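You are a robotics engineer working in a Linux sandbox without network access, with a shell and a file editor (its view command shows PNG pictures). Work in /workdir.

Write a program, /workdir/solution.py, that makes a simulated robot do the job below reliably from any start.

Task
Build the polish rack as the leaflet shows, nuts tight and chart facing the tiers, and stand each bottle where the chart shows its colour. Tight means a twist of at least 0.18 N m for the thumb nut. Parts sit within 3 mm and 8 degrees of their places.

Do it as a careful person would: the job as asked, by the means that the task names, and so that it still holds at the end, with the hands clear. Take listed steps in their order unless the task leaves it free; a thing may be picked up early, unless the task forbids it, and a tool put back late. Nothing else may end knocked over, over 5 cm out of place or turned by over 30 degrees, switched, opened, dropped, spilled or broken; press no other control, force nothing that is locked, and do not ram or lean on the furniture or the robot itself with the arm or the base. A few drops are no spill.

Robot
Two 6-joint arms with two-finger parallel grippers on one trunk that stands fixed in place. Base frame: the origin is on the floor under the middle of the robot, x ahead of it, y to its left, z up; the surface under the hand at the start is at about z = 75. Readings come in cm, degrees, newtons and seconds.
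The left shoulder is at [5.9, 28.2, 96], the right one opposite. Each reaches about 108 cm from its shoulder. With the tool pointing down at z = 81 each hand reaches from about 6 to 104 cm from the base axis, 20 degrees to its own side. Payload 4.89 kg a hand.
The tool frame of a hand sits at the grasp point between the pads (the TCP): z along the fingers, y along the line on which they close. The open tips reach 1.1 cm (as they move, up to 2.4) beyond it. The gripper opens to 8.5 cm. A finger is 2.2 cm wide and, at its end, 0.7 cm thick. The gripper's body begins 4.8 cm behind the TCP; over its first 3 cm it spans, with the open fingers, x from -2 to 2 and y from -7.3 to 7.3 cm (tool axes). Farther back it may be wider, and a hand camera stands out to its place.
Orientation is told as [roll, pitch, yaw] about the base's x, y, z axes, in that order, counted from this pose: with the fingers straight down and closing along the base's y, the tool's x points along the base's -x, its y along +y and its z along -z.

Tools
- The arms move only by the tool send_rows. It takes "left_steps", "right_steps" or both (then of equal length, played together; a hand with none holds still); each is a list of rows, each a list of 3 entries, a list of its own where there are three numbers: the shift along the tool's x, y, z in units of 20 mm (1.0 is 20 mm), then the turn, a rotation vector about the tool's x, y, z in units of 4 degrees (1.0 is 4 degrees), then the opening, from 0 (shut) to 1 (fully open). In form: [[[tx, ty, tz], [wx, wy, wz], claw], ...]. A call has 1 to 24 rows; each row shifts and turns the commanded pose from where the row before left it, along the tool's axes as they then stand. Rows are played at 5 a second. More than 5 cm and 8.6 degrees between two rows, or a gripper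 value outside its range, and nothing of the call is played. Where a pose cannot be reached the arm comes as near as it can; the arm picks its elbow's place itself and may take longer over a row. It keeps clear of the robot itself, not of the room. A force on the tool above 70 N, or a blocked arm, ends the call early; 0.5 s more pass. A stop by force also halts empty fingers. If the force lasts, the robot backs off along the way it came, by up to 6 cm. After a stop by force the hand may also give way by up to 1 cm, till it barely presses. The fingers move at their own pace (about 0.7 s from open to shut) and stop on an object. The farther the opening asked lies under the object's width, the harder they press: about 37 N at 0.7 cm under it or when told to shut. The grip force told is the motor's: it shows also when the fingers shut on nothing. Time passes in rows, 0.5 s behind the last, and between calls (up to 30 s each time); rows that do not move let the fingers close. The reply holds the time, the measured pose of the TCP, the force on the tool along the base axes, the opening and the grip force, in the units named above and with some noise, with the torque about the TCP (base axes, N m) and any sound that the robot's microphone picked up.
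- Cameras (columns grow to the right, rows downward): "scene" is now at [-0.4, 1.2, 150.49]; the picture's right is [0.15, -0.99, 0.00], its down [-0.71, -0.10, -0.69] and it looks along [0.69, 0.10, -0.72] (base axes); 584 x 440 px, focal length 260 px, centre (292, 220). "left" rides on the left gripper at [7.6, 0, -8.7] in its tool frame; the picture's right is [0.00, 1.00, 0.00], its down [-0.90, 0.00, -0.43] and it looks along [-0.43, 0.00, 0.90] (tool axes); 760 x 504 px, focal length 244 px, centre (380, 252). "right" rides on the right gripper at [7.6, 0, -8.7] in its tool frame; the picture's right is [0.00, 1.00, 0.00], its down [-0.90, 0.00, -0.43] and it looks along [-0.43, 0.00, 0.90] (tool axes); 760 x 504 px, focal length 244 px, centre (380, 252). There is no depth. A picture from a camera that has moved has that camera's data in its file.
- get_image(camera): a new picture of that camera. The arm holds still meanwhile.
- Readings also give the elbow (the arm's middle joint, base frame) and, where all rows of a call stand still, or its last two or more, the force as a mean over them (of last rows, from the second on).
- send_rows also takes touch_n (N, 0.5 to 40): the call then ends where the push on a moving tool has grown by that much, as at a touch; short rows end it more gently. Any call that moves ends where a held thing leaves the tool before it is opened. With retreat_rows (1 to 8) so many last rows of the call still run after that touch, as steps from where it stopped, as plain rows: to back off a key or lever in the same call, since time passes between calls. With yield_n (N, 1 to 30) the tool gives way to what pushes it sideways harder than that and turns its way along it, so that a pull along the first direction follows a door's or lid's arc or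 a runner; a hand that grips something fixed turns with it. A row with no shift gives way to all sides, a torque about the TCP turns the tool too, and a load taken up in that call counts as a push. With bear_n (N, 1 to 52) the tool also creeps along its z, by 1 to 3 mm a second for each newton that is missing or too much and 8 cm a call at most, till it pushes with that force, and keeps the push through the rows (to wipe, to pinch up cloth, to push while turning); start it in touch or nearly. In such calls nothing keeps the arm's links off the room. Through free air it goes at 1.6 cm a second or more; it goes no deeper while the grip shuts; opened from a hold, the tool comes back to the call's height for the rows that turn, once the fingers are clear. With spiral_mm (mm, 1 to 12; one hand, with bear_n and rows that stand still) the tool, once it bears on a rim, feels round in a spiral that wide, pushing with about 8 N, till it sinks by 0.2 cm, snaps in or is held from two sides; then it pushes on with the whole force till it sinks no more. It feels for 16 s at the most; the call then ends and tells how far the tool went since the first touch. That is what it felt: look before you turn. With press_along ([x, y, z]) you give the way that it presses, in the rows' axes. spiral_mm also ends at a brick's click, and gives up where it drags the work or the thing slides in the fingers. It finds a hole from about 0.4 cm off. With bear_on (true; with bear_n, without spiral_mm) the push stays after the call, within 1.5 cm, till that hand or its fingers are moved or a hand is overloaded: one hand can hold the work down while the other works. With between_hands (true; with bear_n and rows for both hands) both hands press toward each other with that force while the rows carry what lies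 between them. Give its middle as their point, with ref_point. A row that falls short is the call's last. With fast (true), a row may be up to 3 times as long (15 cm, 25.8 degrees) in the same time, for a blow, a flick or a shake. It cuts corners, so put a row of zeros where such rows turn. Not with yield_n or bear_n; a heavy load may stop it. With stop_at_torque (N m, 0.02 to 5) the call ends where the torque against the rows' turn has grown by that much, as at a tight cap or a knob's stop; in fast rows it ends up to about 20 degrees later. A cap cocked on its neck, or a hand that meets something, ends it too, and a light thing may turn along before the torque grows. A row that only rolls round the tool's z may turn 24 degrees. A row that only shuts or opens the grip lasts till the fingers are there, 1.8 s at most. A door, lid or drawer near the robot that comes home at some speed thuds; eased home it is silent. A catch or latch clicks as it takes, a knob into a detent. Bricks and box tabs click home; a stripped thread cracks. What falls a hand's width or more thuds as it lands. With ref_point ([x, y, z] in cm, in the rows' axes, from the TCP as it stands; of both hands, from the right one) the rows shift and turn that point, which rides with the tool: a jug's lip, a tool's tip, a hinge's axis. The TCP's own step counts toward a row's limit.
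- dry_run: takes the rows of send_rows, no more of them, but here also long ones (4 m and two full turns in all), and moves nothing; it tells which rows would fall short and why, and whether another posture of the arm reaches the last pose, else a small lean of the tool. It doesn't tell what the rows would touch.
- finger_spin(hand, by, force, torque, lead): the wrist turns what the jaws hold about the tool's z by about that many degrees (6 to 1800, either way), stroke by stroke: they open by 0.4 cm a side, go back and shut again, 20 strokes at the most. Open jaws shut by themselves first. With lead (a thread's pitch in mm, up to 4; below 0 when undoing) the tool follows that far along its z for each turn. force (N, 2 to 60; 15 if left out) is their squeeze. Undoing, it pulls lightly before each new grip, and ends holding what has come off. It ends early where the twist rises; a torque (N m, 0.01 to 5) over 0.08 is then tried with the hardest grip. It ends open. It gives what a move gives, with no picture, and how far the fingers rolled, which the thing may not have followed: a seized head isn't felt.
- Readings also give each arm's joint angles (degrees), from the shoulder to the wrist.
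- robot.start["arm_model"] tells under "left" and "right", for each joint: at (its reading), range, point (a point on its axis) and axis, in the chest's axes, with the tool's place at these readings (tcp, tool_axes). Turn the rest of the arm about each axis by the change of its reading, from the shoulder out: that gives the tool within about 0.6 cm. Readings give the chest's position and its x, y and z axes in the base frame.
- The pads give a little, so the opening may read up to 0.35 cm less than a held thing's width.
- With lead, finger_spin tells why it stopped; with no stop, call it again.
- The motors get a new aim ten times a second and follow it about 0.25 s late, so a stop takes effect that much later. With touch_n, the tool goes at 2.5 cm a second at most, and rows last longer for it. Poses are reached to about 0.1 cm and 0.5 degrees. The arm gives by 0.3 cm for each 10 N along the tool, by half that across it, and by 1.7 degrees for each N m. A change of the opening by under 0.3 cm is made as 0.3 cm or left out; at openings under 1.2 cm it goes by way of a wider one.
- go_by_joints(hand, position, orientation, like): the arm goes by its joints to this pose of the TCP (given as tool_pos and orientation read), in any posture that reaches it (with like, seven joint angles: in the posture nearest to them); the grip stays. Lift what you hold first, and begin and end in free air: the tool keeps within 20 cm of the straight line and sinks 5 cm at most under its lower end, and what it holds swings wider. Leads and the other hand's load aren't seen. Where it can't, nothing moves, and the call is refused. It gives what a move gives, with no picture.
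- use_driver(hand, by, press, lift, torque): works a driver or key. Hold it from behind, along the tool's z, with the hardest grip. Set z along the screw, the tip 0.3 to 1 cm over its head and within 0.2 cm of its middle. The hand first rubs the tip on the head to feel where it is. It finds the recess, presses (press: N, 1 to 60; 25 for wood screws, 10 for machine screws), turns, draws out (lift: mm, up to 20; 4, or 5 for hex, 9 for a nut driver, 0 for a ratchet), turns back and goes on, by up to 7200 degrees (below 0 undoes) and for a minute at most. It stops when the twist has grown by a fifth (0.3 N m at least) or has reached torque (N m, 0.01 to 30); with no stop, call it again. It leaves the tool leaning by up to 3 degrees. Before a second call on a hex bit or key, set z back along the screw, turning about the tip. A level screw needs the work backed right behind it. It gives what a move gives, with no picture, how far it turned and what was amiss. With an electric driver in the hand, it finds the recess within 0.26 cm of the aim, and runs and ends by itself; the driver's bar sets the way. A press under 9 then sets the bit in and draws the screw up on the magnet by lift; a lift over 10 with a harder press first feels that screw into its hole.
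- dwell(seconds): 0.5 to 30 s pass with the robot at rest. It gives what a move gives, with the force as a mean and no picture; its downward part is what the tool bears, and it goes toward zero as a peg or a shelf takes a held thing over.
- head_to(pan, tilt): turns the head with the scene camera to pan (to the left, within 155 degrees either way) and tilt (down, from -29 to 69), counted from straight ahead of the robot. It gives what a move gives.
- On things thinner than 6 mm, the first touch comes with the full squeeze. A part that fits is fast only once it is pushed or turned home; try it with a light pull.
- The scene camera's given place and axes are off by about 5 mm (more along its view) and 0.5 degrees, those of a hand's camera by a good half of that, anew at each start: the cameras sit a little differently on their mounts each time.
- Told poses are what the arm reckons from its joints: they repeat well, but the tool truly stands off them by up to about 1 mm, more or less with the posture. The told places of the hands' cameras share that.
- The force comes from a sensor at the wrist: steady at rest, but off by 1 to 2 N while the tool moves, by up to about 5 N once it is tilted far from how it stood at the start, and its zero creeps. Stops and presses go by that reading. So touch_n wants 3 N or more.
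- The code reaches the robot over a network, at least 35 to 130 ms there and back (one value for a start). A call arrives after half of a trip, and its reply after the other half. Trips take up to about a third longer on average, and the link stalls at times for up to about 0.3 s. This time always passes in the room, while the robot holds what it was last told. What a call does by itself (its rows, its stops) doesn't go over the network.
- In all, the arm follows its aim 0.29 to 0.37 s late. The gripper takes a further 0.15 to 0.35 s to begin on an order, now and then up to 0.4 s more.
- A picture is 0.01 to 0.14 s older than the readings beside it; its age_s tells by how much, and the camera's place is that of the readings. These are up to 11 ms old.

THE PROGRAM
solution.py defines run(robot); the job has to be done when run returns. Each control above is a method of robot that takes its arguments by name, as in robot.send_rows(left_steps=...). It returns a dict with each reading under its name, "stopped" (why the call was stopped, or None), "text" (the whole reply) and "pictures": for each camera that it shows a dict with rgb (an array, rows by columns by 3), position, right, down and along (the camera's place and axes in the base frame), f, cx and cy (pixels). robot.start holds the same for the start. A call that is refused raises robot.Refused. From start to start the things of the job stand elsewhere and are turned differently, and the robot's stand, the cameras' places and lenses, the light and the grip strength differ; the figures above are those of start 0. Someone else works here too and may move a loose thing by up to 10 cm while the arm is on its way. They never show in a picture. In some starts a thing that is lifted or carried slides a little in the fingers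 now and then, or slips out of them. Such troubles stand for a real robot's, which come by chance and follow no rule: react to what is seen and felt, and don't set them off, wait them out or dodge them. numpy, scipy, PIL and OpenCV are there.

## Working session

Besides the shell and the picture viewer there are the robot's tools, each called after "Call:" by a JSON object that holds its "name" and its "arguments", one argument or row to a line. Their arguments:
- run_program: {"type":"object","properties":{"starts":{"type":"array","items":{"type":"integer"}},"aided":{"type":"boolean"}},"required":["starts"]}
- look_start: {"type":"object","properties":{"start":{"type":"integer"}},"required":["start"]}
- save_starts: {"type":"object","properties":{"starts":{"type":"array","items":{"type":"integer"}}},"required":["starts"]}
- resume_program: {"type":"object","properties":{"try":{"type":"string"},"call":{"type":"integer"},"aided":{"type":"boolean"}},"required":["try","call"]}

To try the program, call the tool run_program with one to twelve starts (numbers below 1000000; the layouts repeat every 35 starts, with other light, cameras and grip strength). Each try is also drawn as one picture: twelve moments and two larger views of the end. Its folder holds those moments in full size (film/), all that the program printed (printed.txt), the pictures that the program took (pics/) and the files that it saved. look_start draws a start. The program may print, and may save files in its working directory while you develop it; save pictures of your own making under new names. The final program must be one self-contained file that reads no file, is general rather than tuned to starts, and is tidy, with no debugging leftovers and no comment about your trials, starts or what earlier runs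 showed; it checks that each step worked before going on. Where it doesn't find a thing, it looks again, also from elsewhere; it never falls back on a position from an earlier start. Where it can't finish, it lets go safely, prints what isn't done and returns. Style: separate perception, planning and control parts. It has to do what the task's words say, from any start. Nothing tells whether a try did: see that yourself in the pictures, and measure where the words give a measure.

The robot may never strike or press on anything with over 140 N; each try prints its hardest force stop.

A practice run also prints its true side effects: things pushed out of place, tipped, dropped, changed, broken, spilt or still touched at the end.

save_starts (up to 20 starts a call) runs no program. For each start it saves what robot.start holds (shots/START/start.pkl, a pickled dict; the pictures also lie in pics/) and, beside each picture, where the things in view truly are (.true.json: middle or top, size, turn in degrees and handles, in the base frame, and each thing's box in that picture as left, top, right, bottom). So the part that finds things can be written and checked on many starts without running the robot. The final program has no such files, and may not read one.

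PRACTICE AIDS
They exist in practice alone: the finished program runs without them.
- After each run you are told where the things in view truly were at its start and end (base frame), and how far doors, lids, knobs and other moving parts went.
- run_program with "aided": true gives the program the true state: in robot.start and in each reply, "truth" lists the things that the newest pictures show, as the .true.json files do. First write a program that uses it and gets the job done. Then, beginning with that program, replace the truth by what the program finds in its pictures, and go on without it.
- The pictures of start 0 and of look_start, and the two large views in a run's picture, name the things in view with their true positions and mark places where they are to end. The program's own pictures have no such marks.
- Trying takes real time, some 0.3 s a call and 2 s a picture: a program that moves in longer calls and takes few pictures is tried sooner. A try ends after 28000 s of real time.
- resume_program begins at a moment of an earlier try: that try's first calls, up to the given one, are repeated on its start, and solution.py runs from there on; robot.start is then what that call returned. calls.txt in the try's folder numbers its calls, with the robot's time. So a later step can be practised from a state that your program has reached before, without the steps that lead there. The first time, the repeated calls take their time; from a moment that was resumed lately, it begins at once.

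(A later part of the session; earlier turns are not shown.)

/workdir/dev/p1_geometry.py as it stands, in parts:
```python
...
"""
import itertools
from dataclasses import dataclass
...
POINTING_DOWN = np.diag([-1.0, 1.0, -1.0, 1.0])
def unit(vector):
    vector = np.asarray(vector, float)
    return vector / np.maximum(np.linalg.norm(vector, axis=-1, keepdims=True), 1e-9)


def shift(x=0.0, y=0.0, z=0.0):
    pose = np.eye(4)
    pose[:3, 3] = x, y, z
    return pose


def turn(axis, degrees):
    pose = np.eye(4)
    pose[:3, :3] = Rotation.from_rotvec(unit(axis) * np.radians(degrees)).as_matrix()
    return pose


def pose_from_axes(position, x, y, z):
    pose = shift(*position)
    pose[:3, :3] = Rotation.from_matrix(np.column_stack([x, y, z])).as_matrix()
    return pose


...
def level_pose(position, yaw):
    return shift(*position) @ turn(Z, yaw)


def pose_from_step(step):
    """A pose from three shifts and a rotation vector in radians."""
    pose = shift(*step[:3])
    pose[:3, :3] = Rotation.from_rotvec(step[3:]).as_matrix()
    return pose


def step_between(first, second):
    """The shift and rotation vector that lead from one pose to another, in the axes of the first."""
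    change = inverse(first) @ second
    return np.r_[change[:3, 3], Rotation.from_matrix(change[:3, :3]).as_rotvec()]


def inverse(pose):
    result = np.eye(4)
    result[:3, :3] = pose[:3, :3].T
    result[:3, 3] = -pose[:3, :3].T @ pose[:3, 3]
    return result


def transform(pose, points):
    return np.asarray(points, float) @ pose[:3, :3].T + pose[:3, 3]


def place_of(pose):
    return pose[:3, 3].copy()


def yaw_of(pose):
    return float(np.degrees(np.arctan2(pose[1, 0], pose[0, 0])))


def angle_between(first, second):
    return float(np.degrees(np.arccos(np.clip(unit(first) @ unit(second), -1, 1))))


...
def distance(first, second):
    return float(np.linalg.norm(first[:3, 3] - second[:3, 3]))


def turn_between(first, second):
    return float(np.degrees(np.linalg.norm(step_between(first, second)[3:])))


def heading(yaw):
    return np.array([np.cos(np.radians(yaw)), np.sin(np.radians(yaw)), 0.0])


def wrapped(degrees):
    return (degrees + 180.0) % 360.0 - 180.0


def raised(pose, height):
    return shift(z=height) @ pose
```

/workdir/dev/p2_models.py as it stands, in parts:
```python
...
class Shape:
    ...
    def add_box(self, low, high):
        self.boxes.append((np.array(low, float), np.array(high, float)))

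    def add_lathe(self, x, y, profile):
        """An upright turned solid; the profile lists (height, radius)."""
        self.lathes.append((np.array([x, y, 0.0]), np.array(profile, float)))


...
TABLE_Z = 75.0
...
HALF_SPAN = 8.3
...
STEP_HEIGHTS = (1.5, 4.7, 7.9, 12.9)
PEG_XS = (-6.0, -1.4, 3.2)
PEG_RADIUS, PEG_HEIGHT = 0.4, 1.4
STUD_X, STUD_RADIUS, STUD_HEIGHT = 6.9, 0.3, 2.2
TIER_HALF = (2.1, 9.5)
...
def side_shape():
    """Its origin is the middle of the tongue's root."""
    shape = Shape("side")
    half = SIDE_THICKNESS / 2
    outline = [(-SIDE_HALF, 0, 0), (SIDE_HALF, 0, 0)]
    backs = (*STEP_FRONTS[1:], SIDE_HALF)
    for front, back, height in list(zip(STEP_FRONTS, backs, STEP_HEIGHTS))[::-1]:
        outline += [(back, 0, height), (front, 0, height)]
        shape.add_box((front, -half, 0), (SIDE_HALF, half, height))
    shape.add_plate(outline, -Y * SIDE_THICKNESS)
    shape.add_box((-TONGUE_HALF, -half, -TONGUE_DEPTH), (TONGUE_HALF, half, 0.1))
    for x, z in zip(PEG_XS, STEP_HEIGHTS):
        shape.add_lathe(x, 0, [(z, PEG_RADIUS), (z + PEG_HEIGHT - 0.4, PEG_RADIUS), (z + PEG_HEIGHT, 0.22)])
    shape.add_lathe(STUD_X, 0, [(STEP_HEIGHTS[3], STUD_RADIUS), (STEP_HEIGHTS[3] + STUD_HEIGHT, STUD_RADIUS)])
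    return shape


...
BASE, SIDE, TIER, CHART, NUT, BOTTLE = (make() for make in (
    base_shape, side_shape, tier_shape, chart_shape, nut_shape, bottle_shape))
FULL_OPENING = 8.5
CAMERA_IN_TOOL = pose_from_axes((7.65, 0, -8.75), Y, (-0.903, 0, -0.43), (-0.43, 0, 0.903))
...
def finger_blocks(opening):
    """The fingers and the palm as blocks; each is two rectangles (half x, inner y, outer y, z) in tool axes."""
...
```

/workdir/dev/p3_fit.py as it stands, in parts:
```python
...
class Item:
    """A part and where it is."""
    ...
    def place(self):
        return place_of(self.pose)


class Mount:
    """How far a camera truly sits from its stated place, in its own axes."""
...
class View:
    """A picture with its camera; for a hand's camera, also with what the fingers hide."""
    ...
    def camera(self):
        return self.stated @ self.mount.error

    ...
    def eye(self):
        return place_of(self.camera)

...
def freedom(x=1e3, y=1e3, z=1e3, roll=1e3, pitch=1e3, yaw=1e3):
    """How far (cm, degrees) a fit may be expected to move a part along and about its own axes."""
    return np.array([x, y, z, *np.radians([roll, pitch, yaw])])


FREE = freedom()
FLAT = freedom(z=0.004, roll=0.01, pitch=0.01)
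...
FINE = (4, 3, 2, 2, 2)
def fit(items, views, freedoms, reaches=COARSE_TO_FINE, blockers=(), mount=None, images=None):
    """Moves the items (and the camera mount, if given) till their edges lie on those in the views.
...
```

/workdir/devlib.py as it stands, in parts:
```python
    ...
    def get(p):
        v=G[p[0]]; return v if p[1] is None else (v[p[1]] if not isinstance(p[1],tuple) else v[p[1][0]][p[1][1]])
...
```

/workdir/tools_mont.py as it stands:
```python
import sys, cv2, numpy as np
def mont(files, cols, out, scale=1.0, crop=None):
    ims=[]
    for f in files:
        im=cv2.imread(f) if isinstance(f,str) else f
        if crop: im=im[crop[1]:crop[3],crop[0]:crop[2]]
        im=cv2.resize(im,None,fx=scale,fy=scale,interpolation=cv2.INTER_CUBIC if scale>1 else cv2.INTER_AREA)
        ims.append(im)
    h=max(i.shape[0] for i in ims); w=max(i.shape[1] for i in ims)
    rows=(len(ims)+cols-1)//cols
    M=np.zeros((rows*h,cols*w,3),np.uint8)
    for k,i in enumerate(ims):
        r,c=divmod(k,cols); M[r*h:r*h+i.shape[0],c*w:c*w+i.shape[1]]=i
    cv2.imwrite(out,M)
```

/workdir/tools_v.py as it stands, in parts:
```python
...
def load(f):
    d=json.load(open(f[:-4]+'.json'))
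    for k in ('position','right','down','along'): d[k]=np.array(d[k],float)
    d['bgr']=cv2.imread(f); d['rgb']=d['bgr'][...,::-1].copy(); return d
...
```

View /workdir/tmp/m.png

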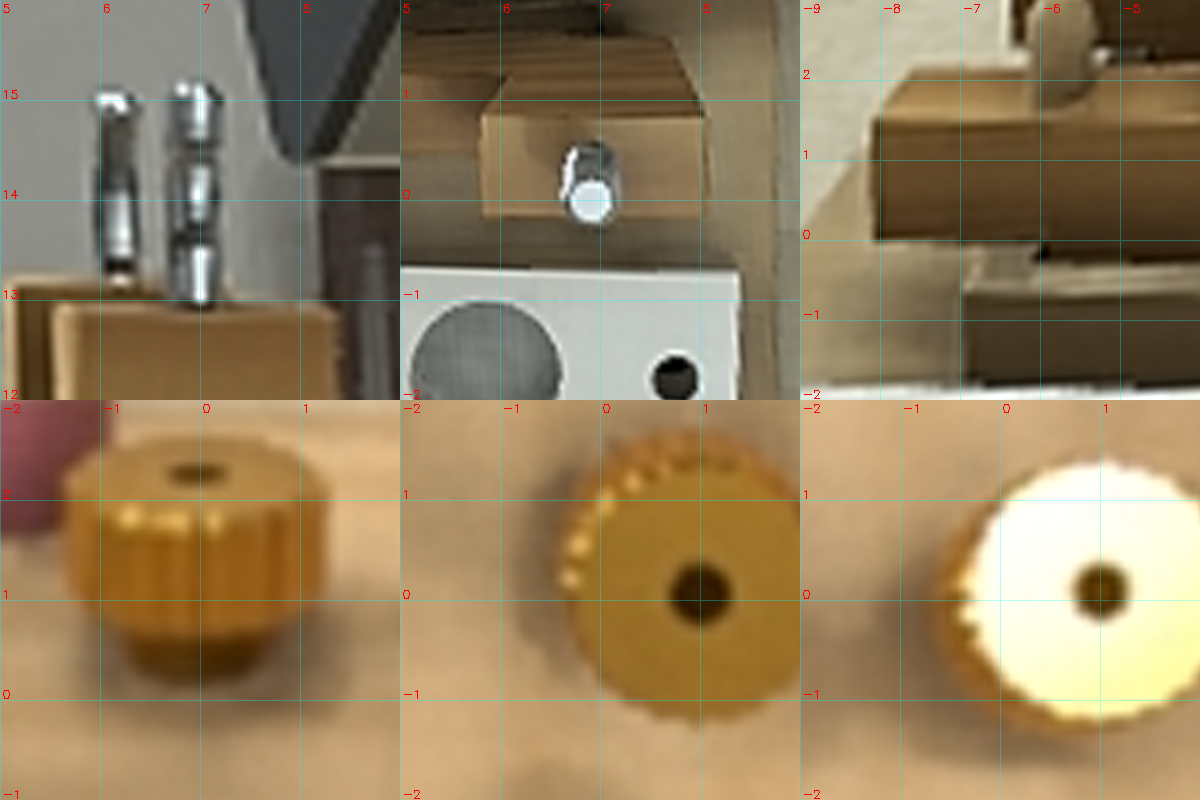

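```bash
cd /workdir; python3 - <<'E'
s=open('dev/p2_models.py').read()
s=s.replace("6.9, 0.3, 2.2","6.9, 0.25, 2.2")
s=s.replace("""    shape.add_lathe(STUD_X, 0, [(STEP_HEIGHTS[3], STUD_RADIUS), (STEP_HEIGHTS[3] + STUD_HEIGHT, STUD_RADIUS)])
""","""    shape.add_box((STUD_X - STUD_RADIUS, -STUD_RADIUS, 0), (STUD_X + STUD_RADIUS, STUD_RADIUS, STUD_TOP))
""")
s=s.replace("STUD_X, STUD_RADIUS, STUD_HEIGHT = 6.9, 0.25, 2.2","STUD_X, STUD_RADIUS, STUD_TOP = 6.9, 0.25, 15.1")
s=s.rstrip('\n')+'''


def block_points(block, spacing):
    """Points along the edges of a block that is given as two rectangles."""
    corners = np.reshape(block, (8, 3))
    points = []
    for first, second in itertools.combinations(range(8), 2):
        if first ^ second in (1, 2, 4):
            count = int(np.linalg.norm(corners[first] - corners[second]) / spacing) + 2
            points.append(np.linspace(corners[first], corners[second], count))
    return np.concatenate(points)


def box_points(low, high, spacing):
    return block_points(list(itertools.product(*zip(low, high))), spacing)


def ring_points(radius, z, count):
    angles = np.linspace(0, 2 * np.pi, count, endpoint=False)
    return np.column_stack([radius * np.cos(angles), radius * np.sin(angles), np.full(count, z)])


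@functools.cache
def hand_points(opening):
    """Points on the hand's surface, in tool axes."""
    blocks = finger_blocks(opening)
    return np.concatenate([
        *(block_points(block, 0.6) for block in blocks[:4]),
        *(block_points(block, 1.2) for block in blocks[4:]),
        *(ring_points(3.8, -z, 16) for z in (10.3, 12.5, 15, 18, 21)),
        box_points((-5.5, -1.5, -12.3), (-2.9, 1.5, -8.3), 1.2),
        box_points((6.3, -1.5, -11.7), (9.9, 1.5, -8.1), 1.2)])


@functools.cache
def surface_points(shape):
    """Points on a part's surface, in its own axes."""
    boxes = [box_points(low, high, 1.2) for low, high in shape.boxes]
    rings = [centre + ring_points(radius, z, 8) for centre, profile in shape.lathes for z, radius in profile]
    return np.concatenate(boxes + rings)


'''
open('dev/p2_models.py','w').write(s)
s=open('dev/p1_geometry.py').read()
s=s.replace("import itertools","import functools\nimport itertools")
open('dev/p1_geometry.py','w').write(s)
E
cat > dev/p5_planning.py <<'E'
# =============================================================================
# Planning
# =============================================================================

class Kinematics:
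    """One arm's chain of joints, as the robot describes it."""

    def __init__(self, model, chest):
        self.moving = [index for index, (low, high) in enumerate(model["range"]) if high > low]
        self.rest = np.array(model["at"])[self.moving]
        self.limits = np.array(model["range"])[self.moving]
        self.points = transform(chest, np.array(model["point"])[self.moving])
        self.axes = unit(np.array(model["axis"])[self.moving] @ chest[:3, :3].T)
        self.tool = chest @ pose_from_axes(model["tcp"], *model["tool_axes"])

    def chain(self, joints):
        """The joints' points and axes, and the tool's pose."""
        turns = Rotation.from_rotvec(self.axes * np.radians(joints - self.rest)[:, None]).as_matrix()
        moved, points, axes = np.eye(4), [], []
        for point, axis, rotation in zip(self.points, self.axes, turns):
            points.append(transform(moved, point))
            axes.append(moved[:3, :3] @ axis)
            link = shift(*(point - rotation @ point))
            link[:3, :3] = rotation
            moved = moved @ link
        return np.array(points), np.array(axes), moved @ self.tool

    def solve(self, pose, joints):
        """The joint angles near the given ones that reach the pose; None where there are none."""
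        for _ in range(25):
            points, axes, tool = self.chain(joints)
            error = (step_between(tool, pose).reshape(2, 3) @ tool[:3, :3].T * [[1], [30]]).ravel()
            if np.abs(error).max() < 0.1:
                inside = (joints > self.limits[:, 0] + 3) & (joints < self.limits[:, 1] - 3)
                return joints if inside.all() else None
            jacobian = np.vstack([np.cross(axes, place_of(tool) - points).T, 30 * axes.T])
            step = np.degrees(np.linalg.solve(jacobian.T @ jacobian + np.eye(6), jacobian.T @ error))
            joints = joints + step / max(1, np.abs(step).max() / 25)
        return None

    def wrist_points(self, joints):
        """Points along the middle of the wrist and of the forearm's end."""
        points, axes, tool = self.chain(joints)
        first, second = points[3], points[4]
        third = transform(tool, (0, 0, (second - place_of(tool)) @ tool[:3, 2]))
        forearm = first + 0.4 * (points[2] - first)
        return np.concatenate([np.linspace(start, end, 4) for start, end in
                               ((forearm, first), (first, second), (second, third))])


WRIST_RADIUS = 6.0


def gap_to(item, points):
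    """The least distance from the points to the item; below zero where one lies inside."""
    local = transform(inverse(item.pose), points)
    gaps = [np.abs(local - (low + high) / 2) - (high - low) / 2 for low, high in item.shape.boxes]
    for centre, profile in item.shape.lathes:
        radial = np.linalg.norm((local - centre)[:, :2], axis=1)
        for (bottom, lower), (top, upper) in zip(profile, profile[1:]):
            gaps.append(np.column_stack([radial - max(lower, upper),
                                         np.abs(local[:, 2] - (bottom + top) / 2) - (top - bottom) / 2]))
    return min(float((np.linalg.norm(np.maximum(gap, 0), axis=1) + np.minimum(gap.max(axis=1), 0)).min()) for gap in gaps)


@functools.cache
def bounding_ball(shape):
    points = surface_points(shape)
    middle = (points.min(axis=0) + points.max(axis=0)) / 2
    return middle, float(np.linalg.norm(points - middle, axis=1).max())


def clearance(points, obstacles, enough=3.0):
    """The least gap between the points and the obstacles; it is not told beyond what is enough."""
    least = enough
    for item in obstacles:
        middle, radius = bounding_ball(item.shape)
        near = points[((points - transform(item.pose, middle)) ** 2).sum(axis=1) < (radius + max(least, 0)) ** 2]
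        if len(near):
            least = min(least, gap_to(item, near))
    return least


def hand_clearance(poses, opening, obstacles, load=None, enough=3.0):
    """The least gap to the obstacles and the table for a hand, with the points of its load, at these poses."""
    points = hand_points(round(opening, 1))
    if load is not None:
        points = np.concatenate([points, load])
    swept = np.concatenate([transform(pose, points) for pose in poses])
    return min(clearance(swept, obstacles, enough), swept[:, 2].min() - TABLE_Z)


def tool_pose(position, yaw, lean=(0, 0, 0)):
    """A hand that points down, is turned by yaw and then leant by a rotation vector in radians."""
    return pose_from_step(np.r_[position, lean]) @ turn(Z, yaw) @ POINTING_DOWN


def yaw_and_lean(pose):
    back = -pose[:3, 2]
    lean = unit(np.cross(Z, back)) * np.radians(angle_between(Z, back))
    return yaw_of(pose_from_step(np.r_[0, 0, 0, -lean]) @ pose @ POINTING_DOWN), lean


def line_between(start, end, long_way=False, spacing=4.0, turning=7.5):
    """The poses along a straight move, without the start."""
    (first_yaw, first_lean), (last_yaw, last_lean) = yaw_and_lean(start), yaw_and_lean(end)
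    swing = wrapped(last_yaw - first_yaw)
    if long_way:
        swing -= 360 * np.sign(swing)
    degrees = np.hypot(swing, np.degrees(np.linalg.norm(last_lean - first_lean)))
    count = int(max(1, np.ceil(distance(start, end) / spacing), np.ceil(degrees / turning)))
    return [tool_pose(place_of(start) + share * (place_of(end) - place_of(start)), first_yaw + share * swing,
                      first_lean + share * (last_lean - first_lean)) for share in np.arange(1, count + 1) / count]


def joints_after(kinematics, joints, path, obstacles=()):
    """The joint angles at the path's end; None if the arm cannot follow it or its wrist would touch something."""
    for pose in [*path[3::4], path[-1]]:
        joints = kinematics.solve(pose, joints)
        if joints is None:
            return None
        wrist = kinematics.wrist_points(joints)
        if min(clearance(wrist, obstacles, WRIST_RADIUS + 1), wrist[:, 2].min() - TABLE_Z) < WRIST_RADIUS:
            return None
    return joints


def can_reach(kinematics, joints, start, goal, obstacles=()):
    """Whether the arm can turn to the goal one way round or the other and stand there."""
    for long_way in (False, True):
        end = joints_after(kinematics, joints, line_between(start, goal, long_way))
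        if end is not None:
            return joints_after(kinematics, end, [goal], obstacles) is not None
    return False


def plan_route(kinematics, joints, start, goal, opening, obstacles, load=None):
    """The lowest route up, across and down that keeps clear of the obstacles; None if there is none."""
    margin = min(2.0, *(hand_clearance([pose], opening, obstacles, load) - 0.1 for pose in (start, goal)))
    for height in (None, *(max(start[2, 3], goal[2, 3]) + np.arange(0, 30, 3))):
        over_start, over_goal = (pose if height is None else raised(pose, height - pose[2, 3]) for pose in (start, goal))
        for long_way in (False, True):
            across = line_between(over_start, over_goal, long_way)
            up = line_between(start, over_start) if distance(start, over_start) > 0.01 else []
            down = line_between(over_goal, goal) if distance(goal, over_goal) > 0.01 else []
            if joints_after(kinematics, joints, up + across + down, obstacles) is None:
                continue
            checked = line_between(over_start, over_goal, long_way, spacing=1.2, turning=5.0)
            wanted = margin if height is None and distance(start, goal) < 8 else 2.0
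            if hand_clearance(checked, opening, obstacles, load) >= wanted:
                return up + across + down
            break
    return None


def looking_at(target, eye, yaw):
    """The tool pose that puts the hand's camera at the eye, with the target in the picture's open part."""
    along = unit(np.subtract(target, eye))
    right = unit(np.cross(Z, heading(yaw)) - along * (np.cross(Z, heading(yaw)) @ along))
    return pose_from_axes(eye, right, np.cross(along, right), along) @ turn(X, -18) @ inverse(CAMERA_IN_TOOL)


E
cat > dev/p6_control.py <<'E'
# =============================================================================
# Control
# =============================================================================

class Setback(Exception):
    """A step did not come out as meant; it may be tried again."""


class Link:
    """The robot with its newest readings."""

    def __init__(self, robot):
        self.robot = robot
        self.readings = dict(robot.start)

    def call(self, name, **arguments):
        try:
            reply = getattr(self.robot, name)(**arguments)
        except self.robot.Refused as refusal:
            raise Setback(f"the robot refused {name}: {refusal}") from refusal
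        self.readings.update(reply)
        return reply


class Arm:
    """One arm with its gripper and camera."""

    MOST_ROWS = 24

    def __init__(self, link, side):
        self.link, self.side = link, side
        chest = pose_from_axes(link.readings["chest position"], *link.readings["chest axes"])
        self.kinematics = Kinematics(link.readings["arm_model"][side], chest)
        self.mount = Mount()
        self.asked_opening = min(self.opening, FULL_OPENING)

    def reading(self, name):
        return np.array(self.link.readings[f"{self.side}_{name}"], float)

    @property
    def pose(self):
        pose = shift(*self.reading("tool_pos"))
        pose[:3, :3] = Rotation.from_euler("xyz", self.reading("orientation"), degrees=True).as_matrix()
        return pose @ POINTING_DOWN

    @property
    def joints(self):
        return self.reading("joint angles")[self.kinematics.moving]

    @property
    def opening(self):
        return float(self.reading("gripper_width"))

    def look(self):
        picture = self.link.call("get_image", camera=self.side)["pictures"][self.side]
        return View(picture, self.mount, self.pose, self.opening)

    def rows_along(self, path):
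        steps = [step_between(first, second) for first, second in zip([self.pose, *path], path)]
        return [[(step[:3] / 2).tolist(), (np.degrees(step[3:]) / 4).tolist(), self.asked_opening / FULL_OPENING]
                for step in steps]

    def follow(self, path, opening=None, **options):
        """Plays the path; returns why it was stopped, or None."""
        if opening is not None:
            self.asked_opening = float(np.clip(opening, 0, FULL_OPENING))
        rows = self.rows_along(path)
        for first in range(0, len(rows), self.MOST_ROWS):
            reply = self.link.call("send_rows", **{f"{self.side}_steps": rows[first:first + self.MOST_ROWS]}, **options)
            if reply["stopped"]:
                return reply["stopped"]
        return None

    def move(self, goal, spacing=4.0, **options):
        return self.follow(line_between(self.pose, goal, spacing=spacing), **options)

    def settle(self, goal, tolerance=0.02):
        """Moves straight to the goal and takes out what is left of the error."""
        for _ in range(4):
            self.move(goal, spacing=2.0)
            if distance(self.pose, goal) < tolerance and turn_between(self.pose, goal) < 0.15:
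                break

    def set_opening(self, opening):
        self.follow([self.pose], opening=opening)

    def stand_still(self, rows=1, **options):
        return self.follow([self.pose] * rows, **options)

    def dwell(self, seconds=0.5):
        self.link.call("dwell", seconds=seconds)


E
cat > dev/tape.py <<'E'


# ---- development only: record replies for offline replay
_run = run
def run(robot):
    import pickle, traceback
    tape = []
    def strip(reply):
        r = dict(reply)
        r['pictures'] = {c: {k: (v if k != 'rgb' else int(np.asarray(v, np.int64).sum())) for k, v in p.items()} for c, p in reply.get('pictures', {}).items()}
        return r
    class Rec:
        start = robot.start
        Refused = robot.Refused
        def __getattr__(self, name):
            def f(**kw):
                try: r = getattr(robot, name)(**kw)
                except robot.Refused as e:
                    tape.append((name, kw, str(e))); raise
                tape.append((name, kw, strip(r))); return r
            return f
    tape.append(('start', {}, strip(robot.start)))
    log = open('log.txt', 'w')
    import builtins
    def note(*a):
        t = next((r['time'] for _, _, r in tape[::-1] if isinstance(r, dict) and 'time' in r), 0)
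        builtins.print(f'[{len(tape)-1} {t:.0f}s]', *a, file=log, flush=True)
    globals()['note'] = note
    try: _run(Rec())
    except Exception: note(traceback.format_exc()); print(traceback.format_exc()[-600:])
    finally: pickle.dump(tape, open('tape.pkl', 'wb'))
def show(it):
    e=Rotation.from_matrix(it.pose[:3,:3]).as_euler('xyz',degrees=True)
    return f"{it.shape.name}{' '+it.colour if it.colour else ''} {it.place.round(2).tolist()} {e.round(2).tolist()} s={it.support:.2f}"
def sp(T): return (step_between(np.eye(4),T)*[1,1,1,57.3,57.3,57.3]).round(2).tolist()
E
cat > dev/e4.py <<'E'
def extra(arm):
    t=arm.link.readings['text']; L=[l for l in t.split('\n') if not l.startswith(('time','left_','right_','chest','head','left joints','right joints'))]
    return f"z={arm.pose[2,3]:.2f} F={arm.reading('ft_force')} M={arm.reading('ft_torque')} w={arm.opening} {L}"
def truth(robot,name): return [t for t in robot.start['truth'] if t['name']==name]
def go(arm,goal,obs,load=None,opening=None):
    p=plan_route(arm.kinematics,arm.joints,arm.pose,goal,arm.opening,obs,load)
    r=arm.follow(p,opening=opening)
    if r: note('STOP',r)
def insert(arm,goal,above,push):
    arm.settle(raised(goal,above)); note(' settled',sp(inverse(raised(goal,above))@arm.pose))
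    arm.look()
    r=arm.move(raised(goal,-0.1),spacing=0.25,touch_n=5); note(' down',r,round(arm.pose[2,3]-goal[2,3],2),extra(arm))
    if arm.pose[2,3]-goal[2,3]>0.5:
        r=arm.stand_still(3,bear_n=push,spiral_mm=3); note(' spiral',r,sp(inverse(goal)@arm.pose),extra(arm))
    r=arm.stand_still(8,bear_n=push); note(' push',r,sp(inverse(goal)@arm.pose),extra(arm))
    arm.look()
def run(robot):
    link=Link(robot); L=Arm(link,'left'); R=Arm(link,'right')
    t=truth(robot,'slotted rack base')[0]; base=Item(BASE,level_pose((*t['centre'][:2],76.6),t['yaw']+90))
    tiers=[Item(TIER,level_pose((*t['centre'][:2],75.9),t['yaw']+90)) for t in truth(robot,'bottle tier')]
    sides=[Item(SIDE,level_pose((*t['centre'][:2],77.5),t['yaw']+90)) for t in truth(robot,'stepped side')]
    obs=[base]+tiers+sides
    R.move(tool_pose((52,-30,108),0))
    V=[]
    for p,y in [((66,42,102),0),((64,36,98),90),((62,14,98),-90),((66,14,92),0)]:
        go(L,tool_pose(p,y),obs); V.append(L.look())
    fit([base]+tiers,V,[FLAT]*4,mount=L.mount,blockers=obs); note('mount',sp(L.mount.error))
    fit(sides,V,[FREE]*2,blockers=obs)
    for i in obs: note(show(i))
    for side,y in zip(sorted(sides,key=lambda s:s.place[1]),(-HALF_SPAN,HALF_SPAN)):
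        grasp=shift(1.2,0,7.6)@POINTING_DOWN
        go(L,raised(side.pose@grasp,10),obs,opening=3.2)
        v=L.look(); fit([side],V+[v],[FREE],FINE,blockers=obs); note(show(side))
        r=L.move(side.pose@grasp,spacing=1,touch_n=8); note('at grasp',r,extra(L))
        L.set_opening(0); note('shut',extra(L))
        hold=inverse(L.pose)@side.pose; note('hold',sp(grasp@hold))
        r=L.move(raised(L.pose,3),spacing=0.5); note('lift',r,extra(L))
        goal=base.pose@shift(y=y)
        go(L,raised(goal@grasp,4),[o for o in obs if o is not side],load=transform(hold,surface_points(SIDE)))
        v=L.look(); side.pose=L.pose@hold
        fit([side,base],[v],[FREE,FLAT],blockers=obs); note('in hand',sp(grasp@inverse(L.pose)@side.pose),side.support,show(base))
        side.pose=L.pose@inverse(grasp)
        fit([side,base],[v],[freedom(.3,.02,.3,.1,3,.1),FLAT],blockers=obs); note('in hand',sp(grasp@inverse(L.pose)@side.pose),side.support,show(base))
        hold=inverse(L.pose)@side.pose; goal=base.pose@shift(y=y)
        insert(L,goal@inverse(hold),1.5,20)
        r=L.move(raised(L.pose,1.0),spacing=0.1,touch_n=6); note('pull',r,extra(L))
        L.move(goal@inverse(hold),spacing=0.2,touch_n=10)
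        L.set_opening(3.2); L.move(raised(L.pose,12)); side.pose=goal
        v=L.look(); fit([side,base],[v],[FREE,FLAT],blockers=obs); note('placed',sp(inverse(base.pose)@side.pose),side.support,show(base))
    for k,tier in enumerate(sorted(tiers,key=lambda s:s.place[1])):
        grasp=shift(0,0,2.6)@turn(Z,-90)@POINTING_DOWN
        go(L,raised(tier.pose@grasp,6),obs,opening=5.6)
        v=L.look(); fit([tier],[v],[FLAT],blockers=obs); note(show(tier))
        r=L.move(tier.pose@grasp,spacing=1,touch_n=8); note('at grasp',r,extra(L))
        L.set_opening(0); note('shut',extra(L))
        hold=inverse(L.pose)@tier.pose; note('hold',sp(grasp@hold))
        r=L.move(raised(L.pose,3),spacing=1); note('lift',r,extra(L))
        rel=shift(PEG_XS[k],0,STEP_HEIGHTS[k]); goal=base.pose@rel
        go(L,raised(goal@grasp,3),[o for o in obs if o is not tier],load=transform(hold,surface_points(TIER)))
        v=L.look(); tier.pose=L.pose@hold
        fit([tier,base]+sides,[v],[FREE,FLAT]+[freedom(.05,.05,.02,1,.1,.3)]*2,blockers=obs); note('in hand',sp(grasp@inverse(L.pose)@tier.pose),tier.support,show(base),[sp(inverse(base.pose)@s.pose) for s in sides])
        hold=inverse(L.pose)@tier.pose; goal=base.pose@rel
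        insert(L,goal@inverse(hold),1.7,20)
        L.set_opening(5.6); L.move(raised(L.pose,10)); tier.pose=goal
        v=L.look(); fit([tier,base],[v],[FREE,FLAT],blockers=obs); note('placed',sp(inverse(base.pose@rel)@tier.pose),tier.support,show(base))
    go(L,tool_pose((55,40,108),0),obs)
E
cat dev/p[0-9]*.py dev/e4.py dev/tape.py > solution.py
```

```text
(no output)
```

Call:
{"name": "run_program", "arguments": {
  "starts": [0],
  "aided": true
}}

```text
start 0: the program ran to its end; ended at 166 s after 106 calls; force stops 0; side effects: none; picture: runs/007_start0/film.png
truly, at the start (base frame, cm): slotted rack base middle [62.8, 10.5, 75.8], turned -91.0 degrees; stepped side middle [67.0, 53.1, 84.4], turned -94.0 degrees; stepped side middle [66.7, 48.6, 84.4], turned -94.0 degrees; bottle tier middle [66.3, 42.7, 76.9], turned -5.0 degrees; bottle tier middle [65.8, 35.4, 76.9], turned -4.0 degrees; bottle tier middle [65.3, 28.1, 76.9], turned -3.0 degrees; gel polish bottle middle [57.9, -24.7, 79.5], turned -156.0 degrees; gel polish bottle middle [56.4, -7.5, 79.5], turned -132.0 degrees; gel polish bottle middle [71.6, -11.2, 79.5], turned -141.0 degrees; gel polish bottle middle [57.2, -18.5, 79.5], turned -172.0 degrees; gel polish bottle middle [69.5, -4.9, 79.5], turned -23.0 degrees; gel polish bottle middle [61.5, -12.7, 79.5], turned -98.0 degrees; gel polish bottle middle [52.4, -12.9, 79.5], turned 59.0 degrees; gel polish bottle middle [68.1, -18.9, 79.5], turned -74.0 degrees; gel polish bottle middle [61.5, -6.5, 79.5], turned -110.0 degrees; colour chart middle [61.5, -30.7, 81.1], turned 180.0 degrees
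truly, at the end (base frame, cm): slotted rack base middle [62.8, 10.5, 75.8], turned -91.0 degrees; stepped side middle [62.9, 18.8, 83.6], turned -91.0 degrees; stepped side middle [62.6, 2.2, 83.6], turned -91.0 degrees; bottle tier middle [66.1, 10.4, 85.6], turned -91.0 degrees; bottle tier middle [61.4, 10.5, 82.4], turned -91.0 degrees; bottle tier middle [56.9, 10.6, 79.2], turned -91.0 degrees; gel polish bottle middle [57.9, -24.7, 79.5], turned -156.0 degrees; gel polish bottle middle [56.4, -7.5, 79.5], turned -132.0 degrees; gel polish bottle middle [71.6, -11.2, 79.5], turned -141.0 degrees; gel polish bottle middle [57.2, -18.5, 79.5], turned -172.0 degrees; gel polish bottle middle [69.5, -4.9, 79.5], turned -23.0 degrees; gel polish bottle middle [61.5, -12.7, 79.5], turned -98.0 degrees; gel polish bottle middle [52.4, -12.9, 79.5], turned 59.0 degrees; gel polish bottle middle [68.1, -18.9, 79.5], turned -74.0 degrees; gel polish bottle middle [61.5, -6.5, 79.5], turned -110.0 degrees; colour chart middle [61.5, -30.7, 81.1], turned 180.0 degrees
```

```bash
cd /workdir; d=$(ls -d runs/* | tail -1); ls $d; cut -c1-330 $d/log.txt
```

```text
calls.txt
film
film.png
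log.txt
pics
printed.txt
solution.py
tape.pkl
[10 17s] mount [-0.27, -0.11, -0.36, -0.07, -0.35, -0.02]
[10 17s] base [62.8, 10.48, 76.6] [0.0, 0.0, -1.01] s=0.99
[10 17s] tier [66.3, 42.68, 75.9] [0.0, -0.0, 84.94] s=1.00
[10 17s] tier [65.78, 35.4, 75.9] [0.0, -0.0, 85.94] s=1.00
[10 17s] tier [65.27, 28.11, 75.9] [0.0, -0.0, 86.92] s=1.00
[10 17s] side [67.04, 53.05, 77.47] [-0.12, 0.13, -3.96] s=0.86
[10 17s] side [66.68, 48.56, 77.22] [-0.65, 0.5, -4.37] s=0.80
[12 20s] side [66.69, 48.55, 77.25] [-0.25, 0.28, -4.28] s=0.81
[13 26s] at grasp None z=84.93 F=[-0.5  0.5  0.3] M=[-0.07 -0.08  0.01] w=3.21 []
[14 27s] shut z=84.92 F=[-0.2  0.1  0.3] M=[0.04 0.   0.02] w=1.2 []
[14 27s] hold [-0.11, 0.02, -0.07, -0.05, 0.38, -0.08]
[15 29s] lift None z=87.90 F=[-0.3  0.4 -1. ] M=[-0.05 -0.02 -0.01] w=1.2 []
[17 32s] in hand [-0.06, 0.05, 0.09, 0.01, 0.62, 0.06] 0.9481481481481482 base [62.77, 10.47, 76.6] [0.0, 0.0, -0.99] s=1.00
[17 32s] in hand [-0.06, 0.04, 0.11, -0.09, 0.51, -0.01] 0.9172932330827067 base [62.77, 10.47, 76.6] [-0.0, 0.0, -0.99] s=1.00
[21 37s]  settled [-0.07, -0.01, -0.04, 0.08, 0.11, -0.29]
[23 39s]  down stopped in row 7 (left hand): the force on the tool changed by as much as was asked; the commanded pose now lies on the row's line, as far along as the tool got 0.0 z=84.10 F=[0.2 0.7 0.7] M=[-0.05  0.13 -0.01] w=1.2 ["stopped in row 7 (left hand): the force on the tool changed by as much as was asked; the command
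[24 42s]  push None [-0.04, -0.0, 0.01, -0.02, 0.01, -0.29] z=84.09 F=[-3.8  2.8 19.1] M=[0.08 0.26 0.01] w=1.2 []
[26 43s] pull stopped in row 3 (left hand): the force on the tool changed by as much as was asked; the commanded pose now lies on the row's line, as far along as the tool got z=84.10 F=[0.7 0.9 0.4] M=[-0.09  0.05  0.  ] w=1.2 ["stopped in row 3 (left hand): the force on the tool changed by as much as was asked; the commanded po
[30 47s] placed [-0.08, -8.31, 0.07, -0.07, 0.16, -0.26] 0.9004524886877828 base [62.78, 10.44, 76.6] [-0.0, 0.0, -1.01] s=0.97
[32 51s] side [67.05, 53.08, 77.48] [0.27, -0.07, -3.87] s=0.77
[33 56s] at grasp None z=85.08 F=[-0.4  0.3  0.6] M=[-0.05 -0.06  0.02] w=3.21 []
[34 57s] shut z=85.09 F=[-0.4 -0.2  0.5] M=[-0.01 -0.05  0.  ] w=1.2 []
[34 57s] hold [-0.02, 0.01, -0.01, 0.17, -0.17, -0.17]
[35 59s] lift None z=88.07 F=[ 0.1  0.7 -2. ] M=[-0.09  0.03  0.  ] w=1.2 []
[37 62s] in hand [-0.02, 0.05, -0.04, -0.16, 0.18, -0.19] 0.8814814814814815 base [62.79, 10.5, 76.59] [-0.0, 0.0, -1.07] s=0.99
[37 62s] in hand [-0.03, 0.05, -0.02, -0.09, 0.09, -0.06] 0.9037037037037037 base [62.79, 10.5, 76.59] [0.0, 0.0, -1.07] s=0.99
[41 67s]  settled [0.04, -0.04, -0.02, -0.21, 0.19, 0.19]
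[43 68s]  down stopped in row 4 (left hand): the force on the tool changed by as much as was asked; the commanded pose now lies on the row's line, as far along as the tool got 1.07 z=85.28 F=[-0.3  0.2  0. ] M=[ 0.01 -0.01  0.02] w=1.2 ["stopped in row 4 (left hand): the force on the tool changed by as much as was asked; the com
[44 71s]  spiral stopped in row 3 (left hand): it sank and bears again, or is held from two sides; the commanded pose is now the measured one [-0.09, -0.0, -0.07, -0.01, 0.09, 0.09] z=84.28 F=[-1.   0.9  2.1] M=[-0.04 -0.04  0.03] w=1.2 ['the left tool went since the first touch: [0.05, -0.01, -0.96]', 'stopped in row 3 (left ha
[45 74s]  push None [-0.1, -0.01, -0.07, -0.01, -0.01, 0.09] z=84.28 F=[-4.5  2.  18.7] M=[-0.05  0.14  0.  ] w=1.2 []
[47 75s] pull stopped in row 3 (left hand): the force on the tool changed by as much as was asked; the commanded pose now lies on the row's line, as far along as the tool got z=84.28 F=[-0.5  0.8  1.3] M=[-0.1  -0.12  0.03] w=1.2 ["stopped in row 3 (left hand): the force on the tool changed by as much as was asked; the commanded
[51 79s] placed [-0.07, 8.22, 0.06, -0.26, 0.09, -0.35] 0.9357798165137615 base [62.82, 10.49, 76.59] [0.0, 0.0, -0.99] s=0.99
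[53 81s] tier [65.27, 28.09, 75.9] [-0.0, -0.0, 86.96] s=1.00
[54 84s] at grasp None z=78.50 F=[0.2 0.6 0.6] M=[-0.08  0.02  0.01] w=5.6 []
[55 86s] shut z=78.52 F=[0.5 0.4 0.5] M=[-0.06  0.06  0.02] w=4.2 []
[55 86s] hold [-0.05, -0.01, -0.02, -0.0, 0.4, -0.04]
[56 88s] lift None z=81.57 F=[ 0.2  0.3 -0.5] M=[-0.05  0.02 -0.01] w=4.2 []
[58 93s] in hand [0.09, 0.01, 0.01, 0.06, 0.42, -0.13] 0.9466019417475728 base [62.82, 10.44, 76.59] [0.0, 0.0, -1.15] s=1.00 [[-0.03, 8.24, 0.07, -0.05, 0.11, -0.02], [-0.09, -8.31, 0.08, -0.07, 0.16, -0.12]]
[62 97s]  settled [-0.05, -0.01, 0.03, 0.42, -0.04, -0.42]
[64 100s]  down stopped in row 8 (left hand): the force on the tool changed by as much as was asked; the commanded pose now lies on the row's line, as far along as the tool got 0.15 z=80.84 F=[ 0.4 -0.2  0.7] M=[0.07 0.04 0.01] w=4.2 ["stopped in row 8 (left hand): the force on the tool changed by as much as was asked; the comma
[65 102s]  push None [-0.01, 0.08, -0.13, 0.12, 0.06, 0.08] z=80.82 F=[-3.4  2.1 19.2] M=[0.05 0.27 0.04] w=4.2 []
[69 106s] placed [0.02, -0.01, 0.14, 0.16, -0.05, -0.03] 1.0 base [62.82, 10.47, 76.59] [0.0, 0.0, -1.03] s=1.00
[71 110s] tier [65.79, 35.38, 75.9] [0.0, -0.0, 85.91] s=0.99
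[72 113s] at grasp None z=78.54 F=[0.3 0.6 0.3] M=[-0.09  0.03  0.01] w=5.6 []
[73 115s] shut z=78.55 F=[0.1 0.8 1. ] M=[-0.14 -0.02  0.01] w=4.2 []
[73 115s] hold [-0.04, 0.0, -0.05, -0.1, -0.1, 0.01]
[74 116s] lift None z=81.55 F=[-0.3  0.2 -1.3] M=[-0.02 -0.04 -0.01] w=4.2 []
[76 121s] in hand [0.11, 0.04, -0.07, -0.0, -0.04, 0.05] 0.9615384615384616 base [62.85, 10.46, 76.59] [0.0, 0.0, -1.01] s=0.99 [[-0.03, 8.23, 0.07, 0.01, 0.13, -0.17], [-0.14, -8.33, 0.08, 0.36, 0.16, -0.24]]
[80 125s]  settled [-0.01, -0.04, 0.0, -0.14, -0.1, 0.04]
[82 128s]  down None 0.08 z=84.04 F=[0.7 0.8 3. ] M=[-0.08  0.17 -0.09] w=4.2 []
[83 130s]  push None [-0.01, 0.03, -0.07, 0.06, 0.1, -0.26] z=84.03 F=[-3.1  2.4 18.9] M=[-0.07  0.25  0.05] w=4.2 []
[87 134s] placed [-0.0, -0.03, 0.09, 0.12, -0.08, 0.31] 0.9935483870967742 base [62.85, 10.47, 76.59] [0.0, 0.0, -1.04] s=0.98
[89 138s] tier [66.32, 42.66, 75.9] [-0.0, -0.0, 84.96] s=1.00
[90 141s] at grasp None z=78.42 F=[-0.3  0.   0.5] M=[-0.01 -0.04  0.02] w=5.6 []
[91 144s] shut z=78.45 F=[-0.3  0.3  0.4] M=[-0.03 -0.06  0.02] w=4.2 []
[91 144s] hold [-0.0, 0.02, 0.05, 0.2, -0.1, 0.06]
[92 145s] lift None z=81.46 F=[ 0.   0.3 -1.2] M=[-0.05  0.   -0.02] w=4.2 []
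[94 150s] in hand [0.06, 0.06, -0.43, 0.18, 0.03, 0.08] 0.963963963963964 base [62.83, 10.42, 76.59] [0.0, 0.0, -1.14] s=1.00 [[-0.05, 8.27, 0.07, 0.07, 0.11, -0.02], [-0.1, -8.29, 0.08, 0.36, 0.16, -0.11]]
[98 154s]  settled [0.02, -0.07, 0.04, -0.37, 0.38, -0.02]
[100 156s]  down None 0.1 z=87.63 F=[ 0.  -0.4  3.6] M=[0.18 0.05 0.05] w=4.2 []
[101 159s]  push None [0.0, 0.04, -0.09, 0.03, 0.08, -0.12] z=87.62 F=[-2.8  1.1 19.1] M=[0.19 0.26 0.03] w=4.2 []
[105 162s] placed [0.03, -0.01, 0.12, 0.23, 0.12, 0.04] 0.9967741935483871 base [62.84, 10.46, 76.59] [0.0, 0.0, -1.08] s=0.98
```

```bash
cd /workdir; cat > tmp/t1.py <<'E'
exec(open('/workdir/devlib.py').read())
tape=pickle.load(open(sys.argv[1]+'/tape.pkl','rb')); side=sys.argv[2]; lo,hi=int(sys.argv[3]),int(sys.argv[4])
def P(r):
    p=shift(*r[side+'_tool_pos']); p[:3,:3]=Rotation.from_euler('xyz',r[side+'_orientation'],degrees=True).as_matrix(); return p@POINTING_DOWN
cmd=P(tape[0][2]); last=cmd
for i,(n,kw,r) in enumerate(tape):
    if n=='send_rows' and side+'_steps' in kw:
        d=np.eye(4)
        for t,w,c in kw[side+'_steps']: d=d@pose_from_step(np.r_[np.array(t)*2,np.radians(np.array(w)*4)])
        cmd=cmd@d; m=P(r)
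        f=lambda a,b:(step_between(a,b)*[1,1,1,57.3,57.3,57.3]).round(2).tolist()
        if lo<=i<=hi: print(i,'asked',f(np.eye(4),d),'got',f(last,m),'m-cmd',f(cmd,m),'S' if r['stopped'] else '')
        last=m
        if r['stopped']: cmd=m
E
python3 tmp/t1.py runs/007_start0 left 1 22;python3 tmp/t1.py runs/007_start0 left 57 62; python3 tmp/t1.py runs/007_start0 left 93 98
```

```text
2 asked [-8.84, 14.02, 2.77, 0.0, 0.0, -0.1] got [-8.85, 14.11, 2.72, 0.1, 0.1, -0.0] m-cmd [-0.01, 0.09, -0.05, 0.1, 0.1, 0.1] 
4 asked [1.97, -6.1, 4.06, 0.0, -0.16, -90.11] got [2.0, -6.16, 4.06, 0.0, -0.16, -90.41] m-cmd [-0.03, 0.04, -0.06, -0.1, 0.1, -0.2] 
6 asked [21.05, 2.0, 0.0, 0.0, 0.0, 173.1] got [21.08, 2.04, 0.06, -0.17, -0.29, 173.21] m-cmd [-0.01, -0.0, -0.04, -0.09, 0.01, -0.09] 
7 asked [-0.86, -0.19, 0.0, 0.0, 0.0, 7.21] got [-0.83, -0.18, 0.01, 0.0, -0.23, 7.4] m-cmd [0.02, -0.0, -0.04, -0.1, -0.2, 0.1] 
9 asked [0.03, 4.02, 5.94, 0.08, 0.24, -90.31] got [0.05, 4.04, 5.95, 0.16, 0.63, -90.61] m-cmd [-0.03, 0.01, -0.03, 0.0, 0.2, -0.2] 
11 asked [-2.1, 34.53, -2.71, 0.82, 0.22, 4.67] got [-2.05, 34.6, -2.69, 0.77, 0.12, 4.6] m-cmd [0.14, 0.08, -0.0, -0.03, 0.1, -0.27] 
13 asked [-0.11, -0.02, 9.95, -0.35, -0.12, -0.02] got [-0.19, -0.07, 9.86, -0.2, 0.0, 0.0] m-cmd [0.07, 0.04, -0.09, 0.12, 0.22, -0.25] 
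14 asked [0.0, 0.0, 0.0, 0.0, 0.0, 0.0] got [0.02, 0.02, 0.01, -0.2, -0.5, -0.1] m-cmd [0.09, 0.06, -0.08, -0.08, -0.28, -0.35] 
15 asked [-0.01, -0.01, -3.0, -0.0, 0.0, 0.0] got [0.02, -0.02, -2.98, 0.1, 0.1, 0.1] m-cmd [0.14, 0.04, -0.06, 0.02, -0.18, -0.25] 
16 asked [0.63, -46.47, -0.05, -0.3, -0.01, -3.29] got [0.74, -46.52, 0.01, -0.2, 0.09, -3.2] m-cmd [0.06, -0.01, -0.01, 0.13, -0.08, -0.16] 
18 asked [-0.1, -0.01, 2.53, -0.19, -0.61, -0.11] got [-0.15, 0.08, 2.56, -0.6, -0.4, -0.0] m-cmd [-0.0, 0.08, 0.02, -0.28, 0.13, -0.05] 
19 asked [0.06, -0.09, -0.03, 0.41, -0.21, -0.12] got [0.1, -0.11, -0.04, 0.5, -0.1, -0.0] m-cmd [0.04, 0.05, 0.01, -0.19, 0.23, 0.07] 
20 asked [-0.04, 0.03, 0.01, -0.09, -0.11, -0.11] got [0.01, 0.01, 0.04, -0.1, -0.4, -0.0] m-cmd [0.09, 0.03, 0.04, -0.21, -0.06, 0.18] 
21 asked [-0.05, 0.02, -0.03, 0.01, 0.29, -0.11] got [-0.12, 0.0, -0.07, 0.1, 0.4, -0.4] m-cmd [0.02, 0.02, -0.0, -0.12, 0.04, -0.1] 
57 asked [7.5, -17.94, -2.25, 0.32, -0.31, 87.99] got [7.48, -17.95, -2.14, 0.31, -0.62, 88.0] m-cmd [-0.04, -0.0, 0.08, -0.02, -0.18, -0.01] 
59 asked [-0.02, -0.14, 1.19, -0.22, 0.14, 0.03] got [0.01, -0.12, 1.13, -0.3, 0.1, 0.1] m-cmd [-0.01, 0.01, 0.02, -0.1, -0.21, 0.06] 
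60 asked [-0.03, -0.01, 0.06, 0.08, 0.04, -0.08] got [-0.0, -0.01, 0.03, 0.0, 0.1, 0.0] m-cmd [0.02, 0.01, -0.01, -0.17, -0.15, 0.14] 
61 asked [-0.03, -0.0, 0.03, 0.08, -0.06, -0.08] got [-0.0, -0.01, 0.01, 0.0, 0.0, 0.0] m-cmd [0.05, 0.0, -0.03, -0.25, -0.09, 0.21] 
62 asked [-0.03, 0.01, 0.02, 0.08, -0.06, -0.08] got [-0.08, 0.0, 0.05, 0.5, -0.1, -0.5] m-cmd [0.0, -0.01, -0.0, 0.17, -0.13, -0.21] 
93 asked [-2.67, -32.2, -8.51, 0.07, 0.39, 85.95] got [-2.71, -32.25, -8.47, 0.07, 0.55, 86.11] m-cmd [-0.01, -0.09, 1.48, 0.09, -0.09, 0.19] 
95 asked [-0.06, -0.12, 0.83, -0.13, -0.28, 0.02] got [-0.04, -0.2, 0.9, -0.0, -0.2, 0.0] m-cmd [0.02, -0.17, 1.55, 0.22, -0.02, 0.17] 
96 asked [-0.02, 0.08, -0.07, -0.13, -0.08, 0.02] got [0.04, 0.11, -0.07, -0.1, -0.3, 0.0] m-cmd [0.09, -0.15, 1.54, 0.24, -0.24, 0.15] 
97 asked [-0.06, -0.03, 0.0, -0.03, 0.22, 0.02] got [-0.12, 0.02, -0.1, 0.0, 0.0, 0.0] m-cmd [0.03, -0.1, 1.44, 0.27, -0.46, 0.13] 
98 asked [0.06, -0.05, 0.1, -0.03, 0.22, 0.02] got [0.08, -0.12, 0.14, -0.4, 0.6, 0.0] m-cmd [0.04, -0.17, 1.48, -0.1, -0.09, 0.11] 
```

```bash
cd /workdir; cat > tmp/t2.py <<'E'
exec(open('/workdir/devlib.py').read())
tape=pickle.load(open(sys.argv[1]+'/tape.pkl','rb')); side=sys.argv[2]
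def P(r):
    p=shift(*r[side+'_tool_pos']); p[:3,:3]=Rotation.from_euler('xyz',r[side+'_orientation'],degrees=True).as_matrix(); return p@POINTING_DOWN
f=lambda a,b:(step_between(a,b)*[1,1,1,57.3,57.3,57.3])
A=[];B=[];C=[]
cmd=P(tape[0][2])
for i,(n,kw,r) in enumerate(tape):
    if side+'_tool_pos' in r: m=P(r)
    if n=='send_rows' and side+'_steps' in kw and i<22:
        for t,w,c in kw[side+'_steps']: cmd=cmd@pose_from_step(np.r_[np.array(t)*2,np.radians(np.array(w)*4)])
    if side in r['pictures']:
        p=r['pictures'][side]; c=pose_from_axes(p['position'],p['right'],p['down'],p['along'])
        A.append(f(m,c@inverse(CAMERA_IN_TOOL)))
        if i<23: print(i,'cam-reading',A[-1].round(2),'cam-cmd',f(cmd,c@inverse(CAMERA_IN_TOOL)).round(2),p['age_s'])
A=np.array(A); print(A.mean(0).round(3),A.std(0).round(3))
print([ (r['right_tool_pos'],r['right_orientation']) for n,k,r in tape[1:12] if 'right_tool_pos' in r])
E
python3 tmp/t2.py runs/007_start0 left
```

```text
0 cam-reading [-0.05 -0.04 -0.03 -0.05 -0.04  0.01] cam-cmd [-0.05 -0.04 -0.03 -0.05 -0.04  0.01] 0.043
3 cam-reading [-0.03 -0.04  0.04 -0.08 -0.04  0.02] cam-cmd [-0.04  0.05 -0.01  0.02  0.06  0.12] 0.026
5 cam-reading [ 0.01 -0.06 -0.02  0.06 -0.08  0.  ] cam-cmd [-0.02 -0.02 -0.08 -0.04  0.02 -0.2 ] 0.048
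8 cam-reading [-0.07  0.03 -0.04 -0.06  0.04 -0.  ] cam-cmd [-0.05  0.03 -0.07 -0.16 -0.16  0.1 ] 0.03
10 cam-reading [-0.05 -0.02 -0.01 -0.02 -0.04  0.09] cam-cmd [-0.08 -0.01 -0.04 -0.02  0.16 -0.11] 0.039
12 cam-reading [-0.08 -0.02  0.02 -0.15  0.01 -0.03] cam-cmd [ 0.06  0.06  0.02 -0.18  0.11 -0.29] 0.024
17 cam-reading [-0.05  0.   -0.01 -0.06 -0.01  0.03] cam-cmd [ 0.   -0.   -0.02  0.08 -0.09 -0.13] 0.023
22 cam-reading [-0.04 -0.02  0.01 -0.05 -0.01 -0.  ] cam-cmd [-0.02  0.01  0.   -0.17  0.04 -0.11] 0.022
[-0.05  -0.004 -0.01  -0.015  0.003  0.028] [0.019 0.032 0.021 0.053 0.035 0.039]
[([52.02, -30.03, 107.98], [0.1, 0.0, 0.0]), ([52.03, -29.99, 107.97], [0.0, 0.0, 0.0]), ([52.03, -29.99, 107.97], [0.0, 0.0, 0.0]), ([52.04, -30.0, 107.96], [0.0, 0.0, 0.0]), ([52.03, -29.99, 107.97], [0.0, 0.0, 0.0]), ([52.04, -29.99, 107.97], [0.0, 0.0, 0.0]), ([52.03, -29.99, 107.97], [0.0, 0.0, 0.0])]
```

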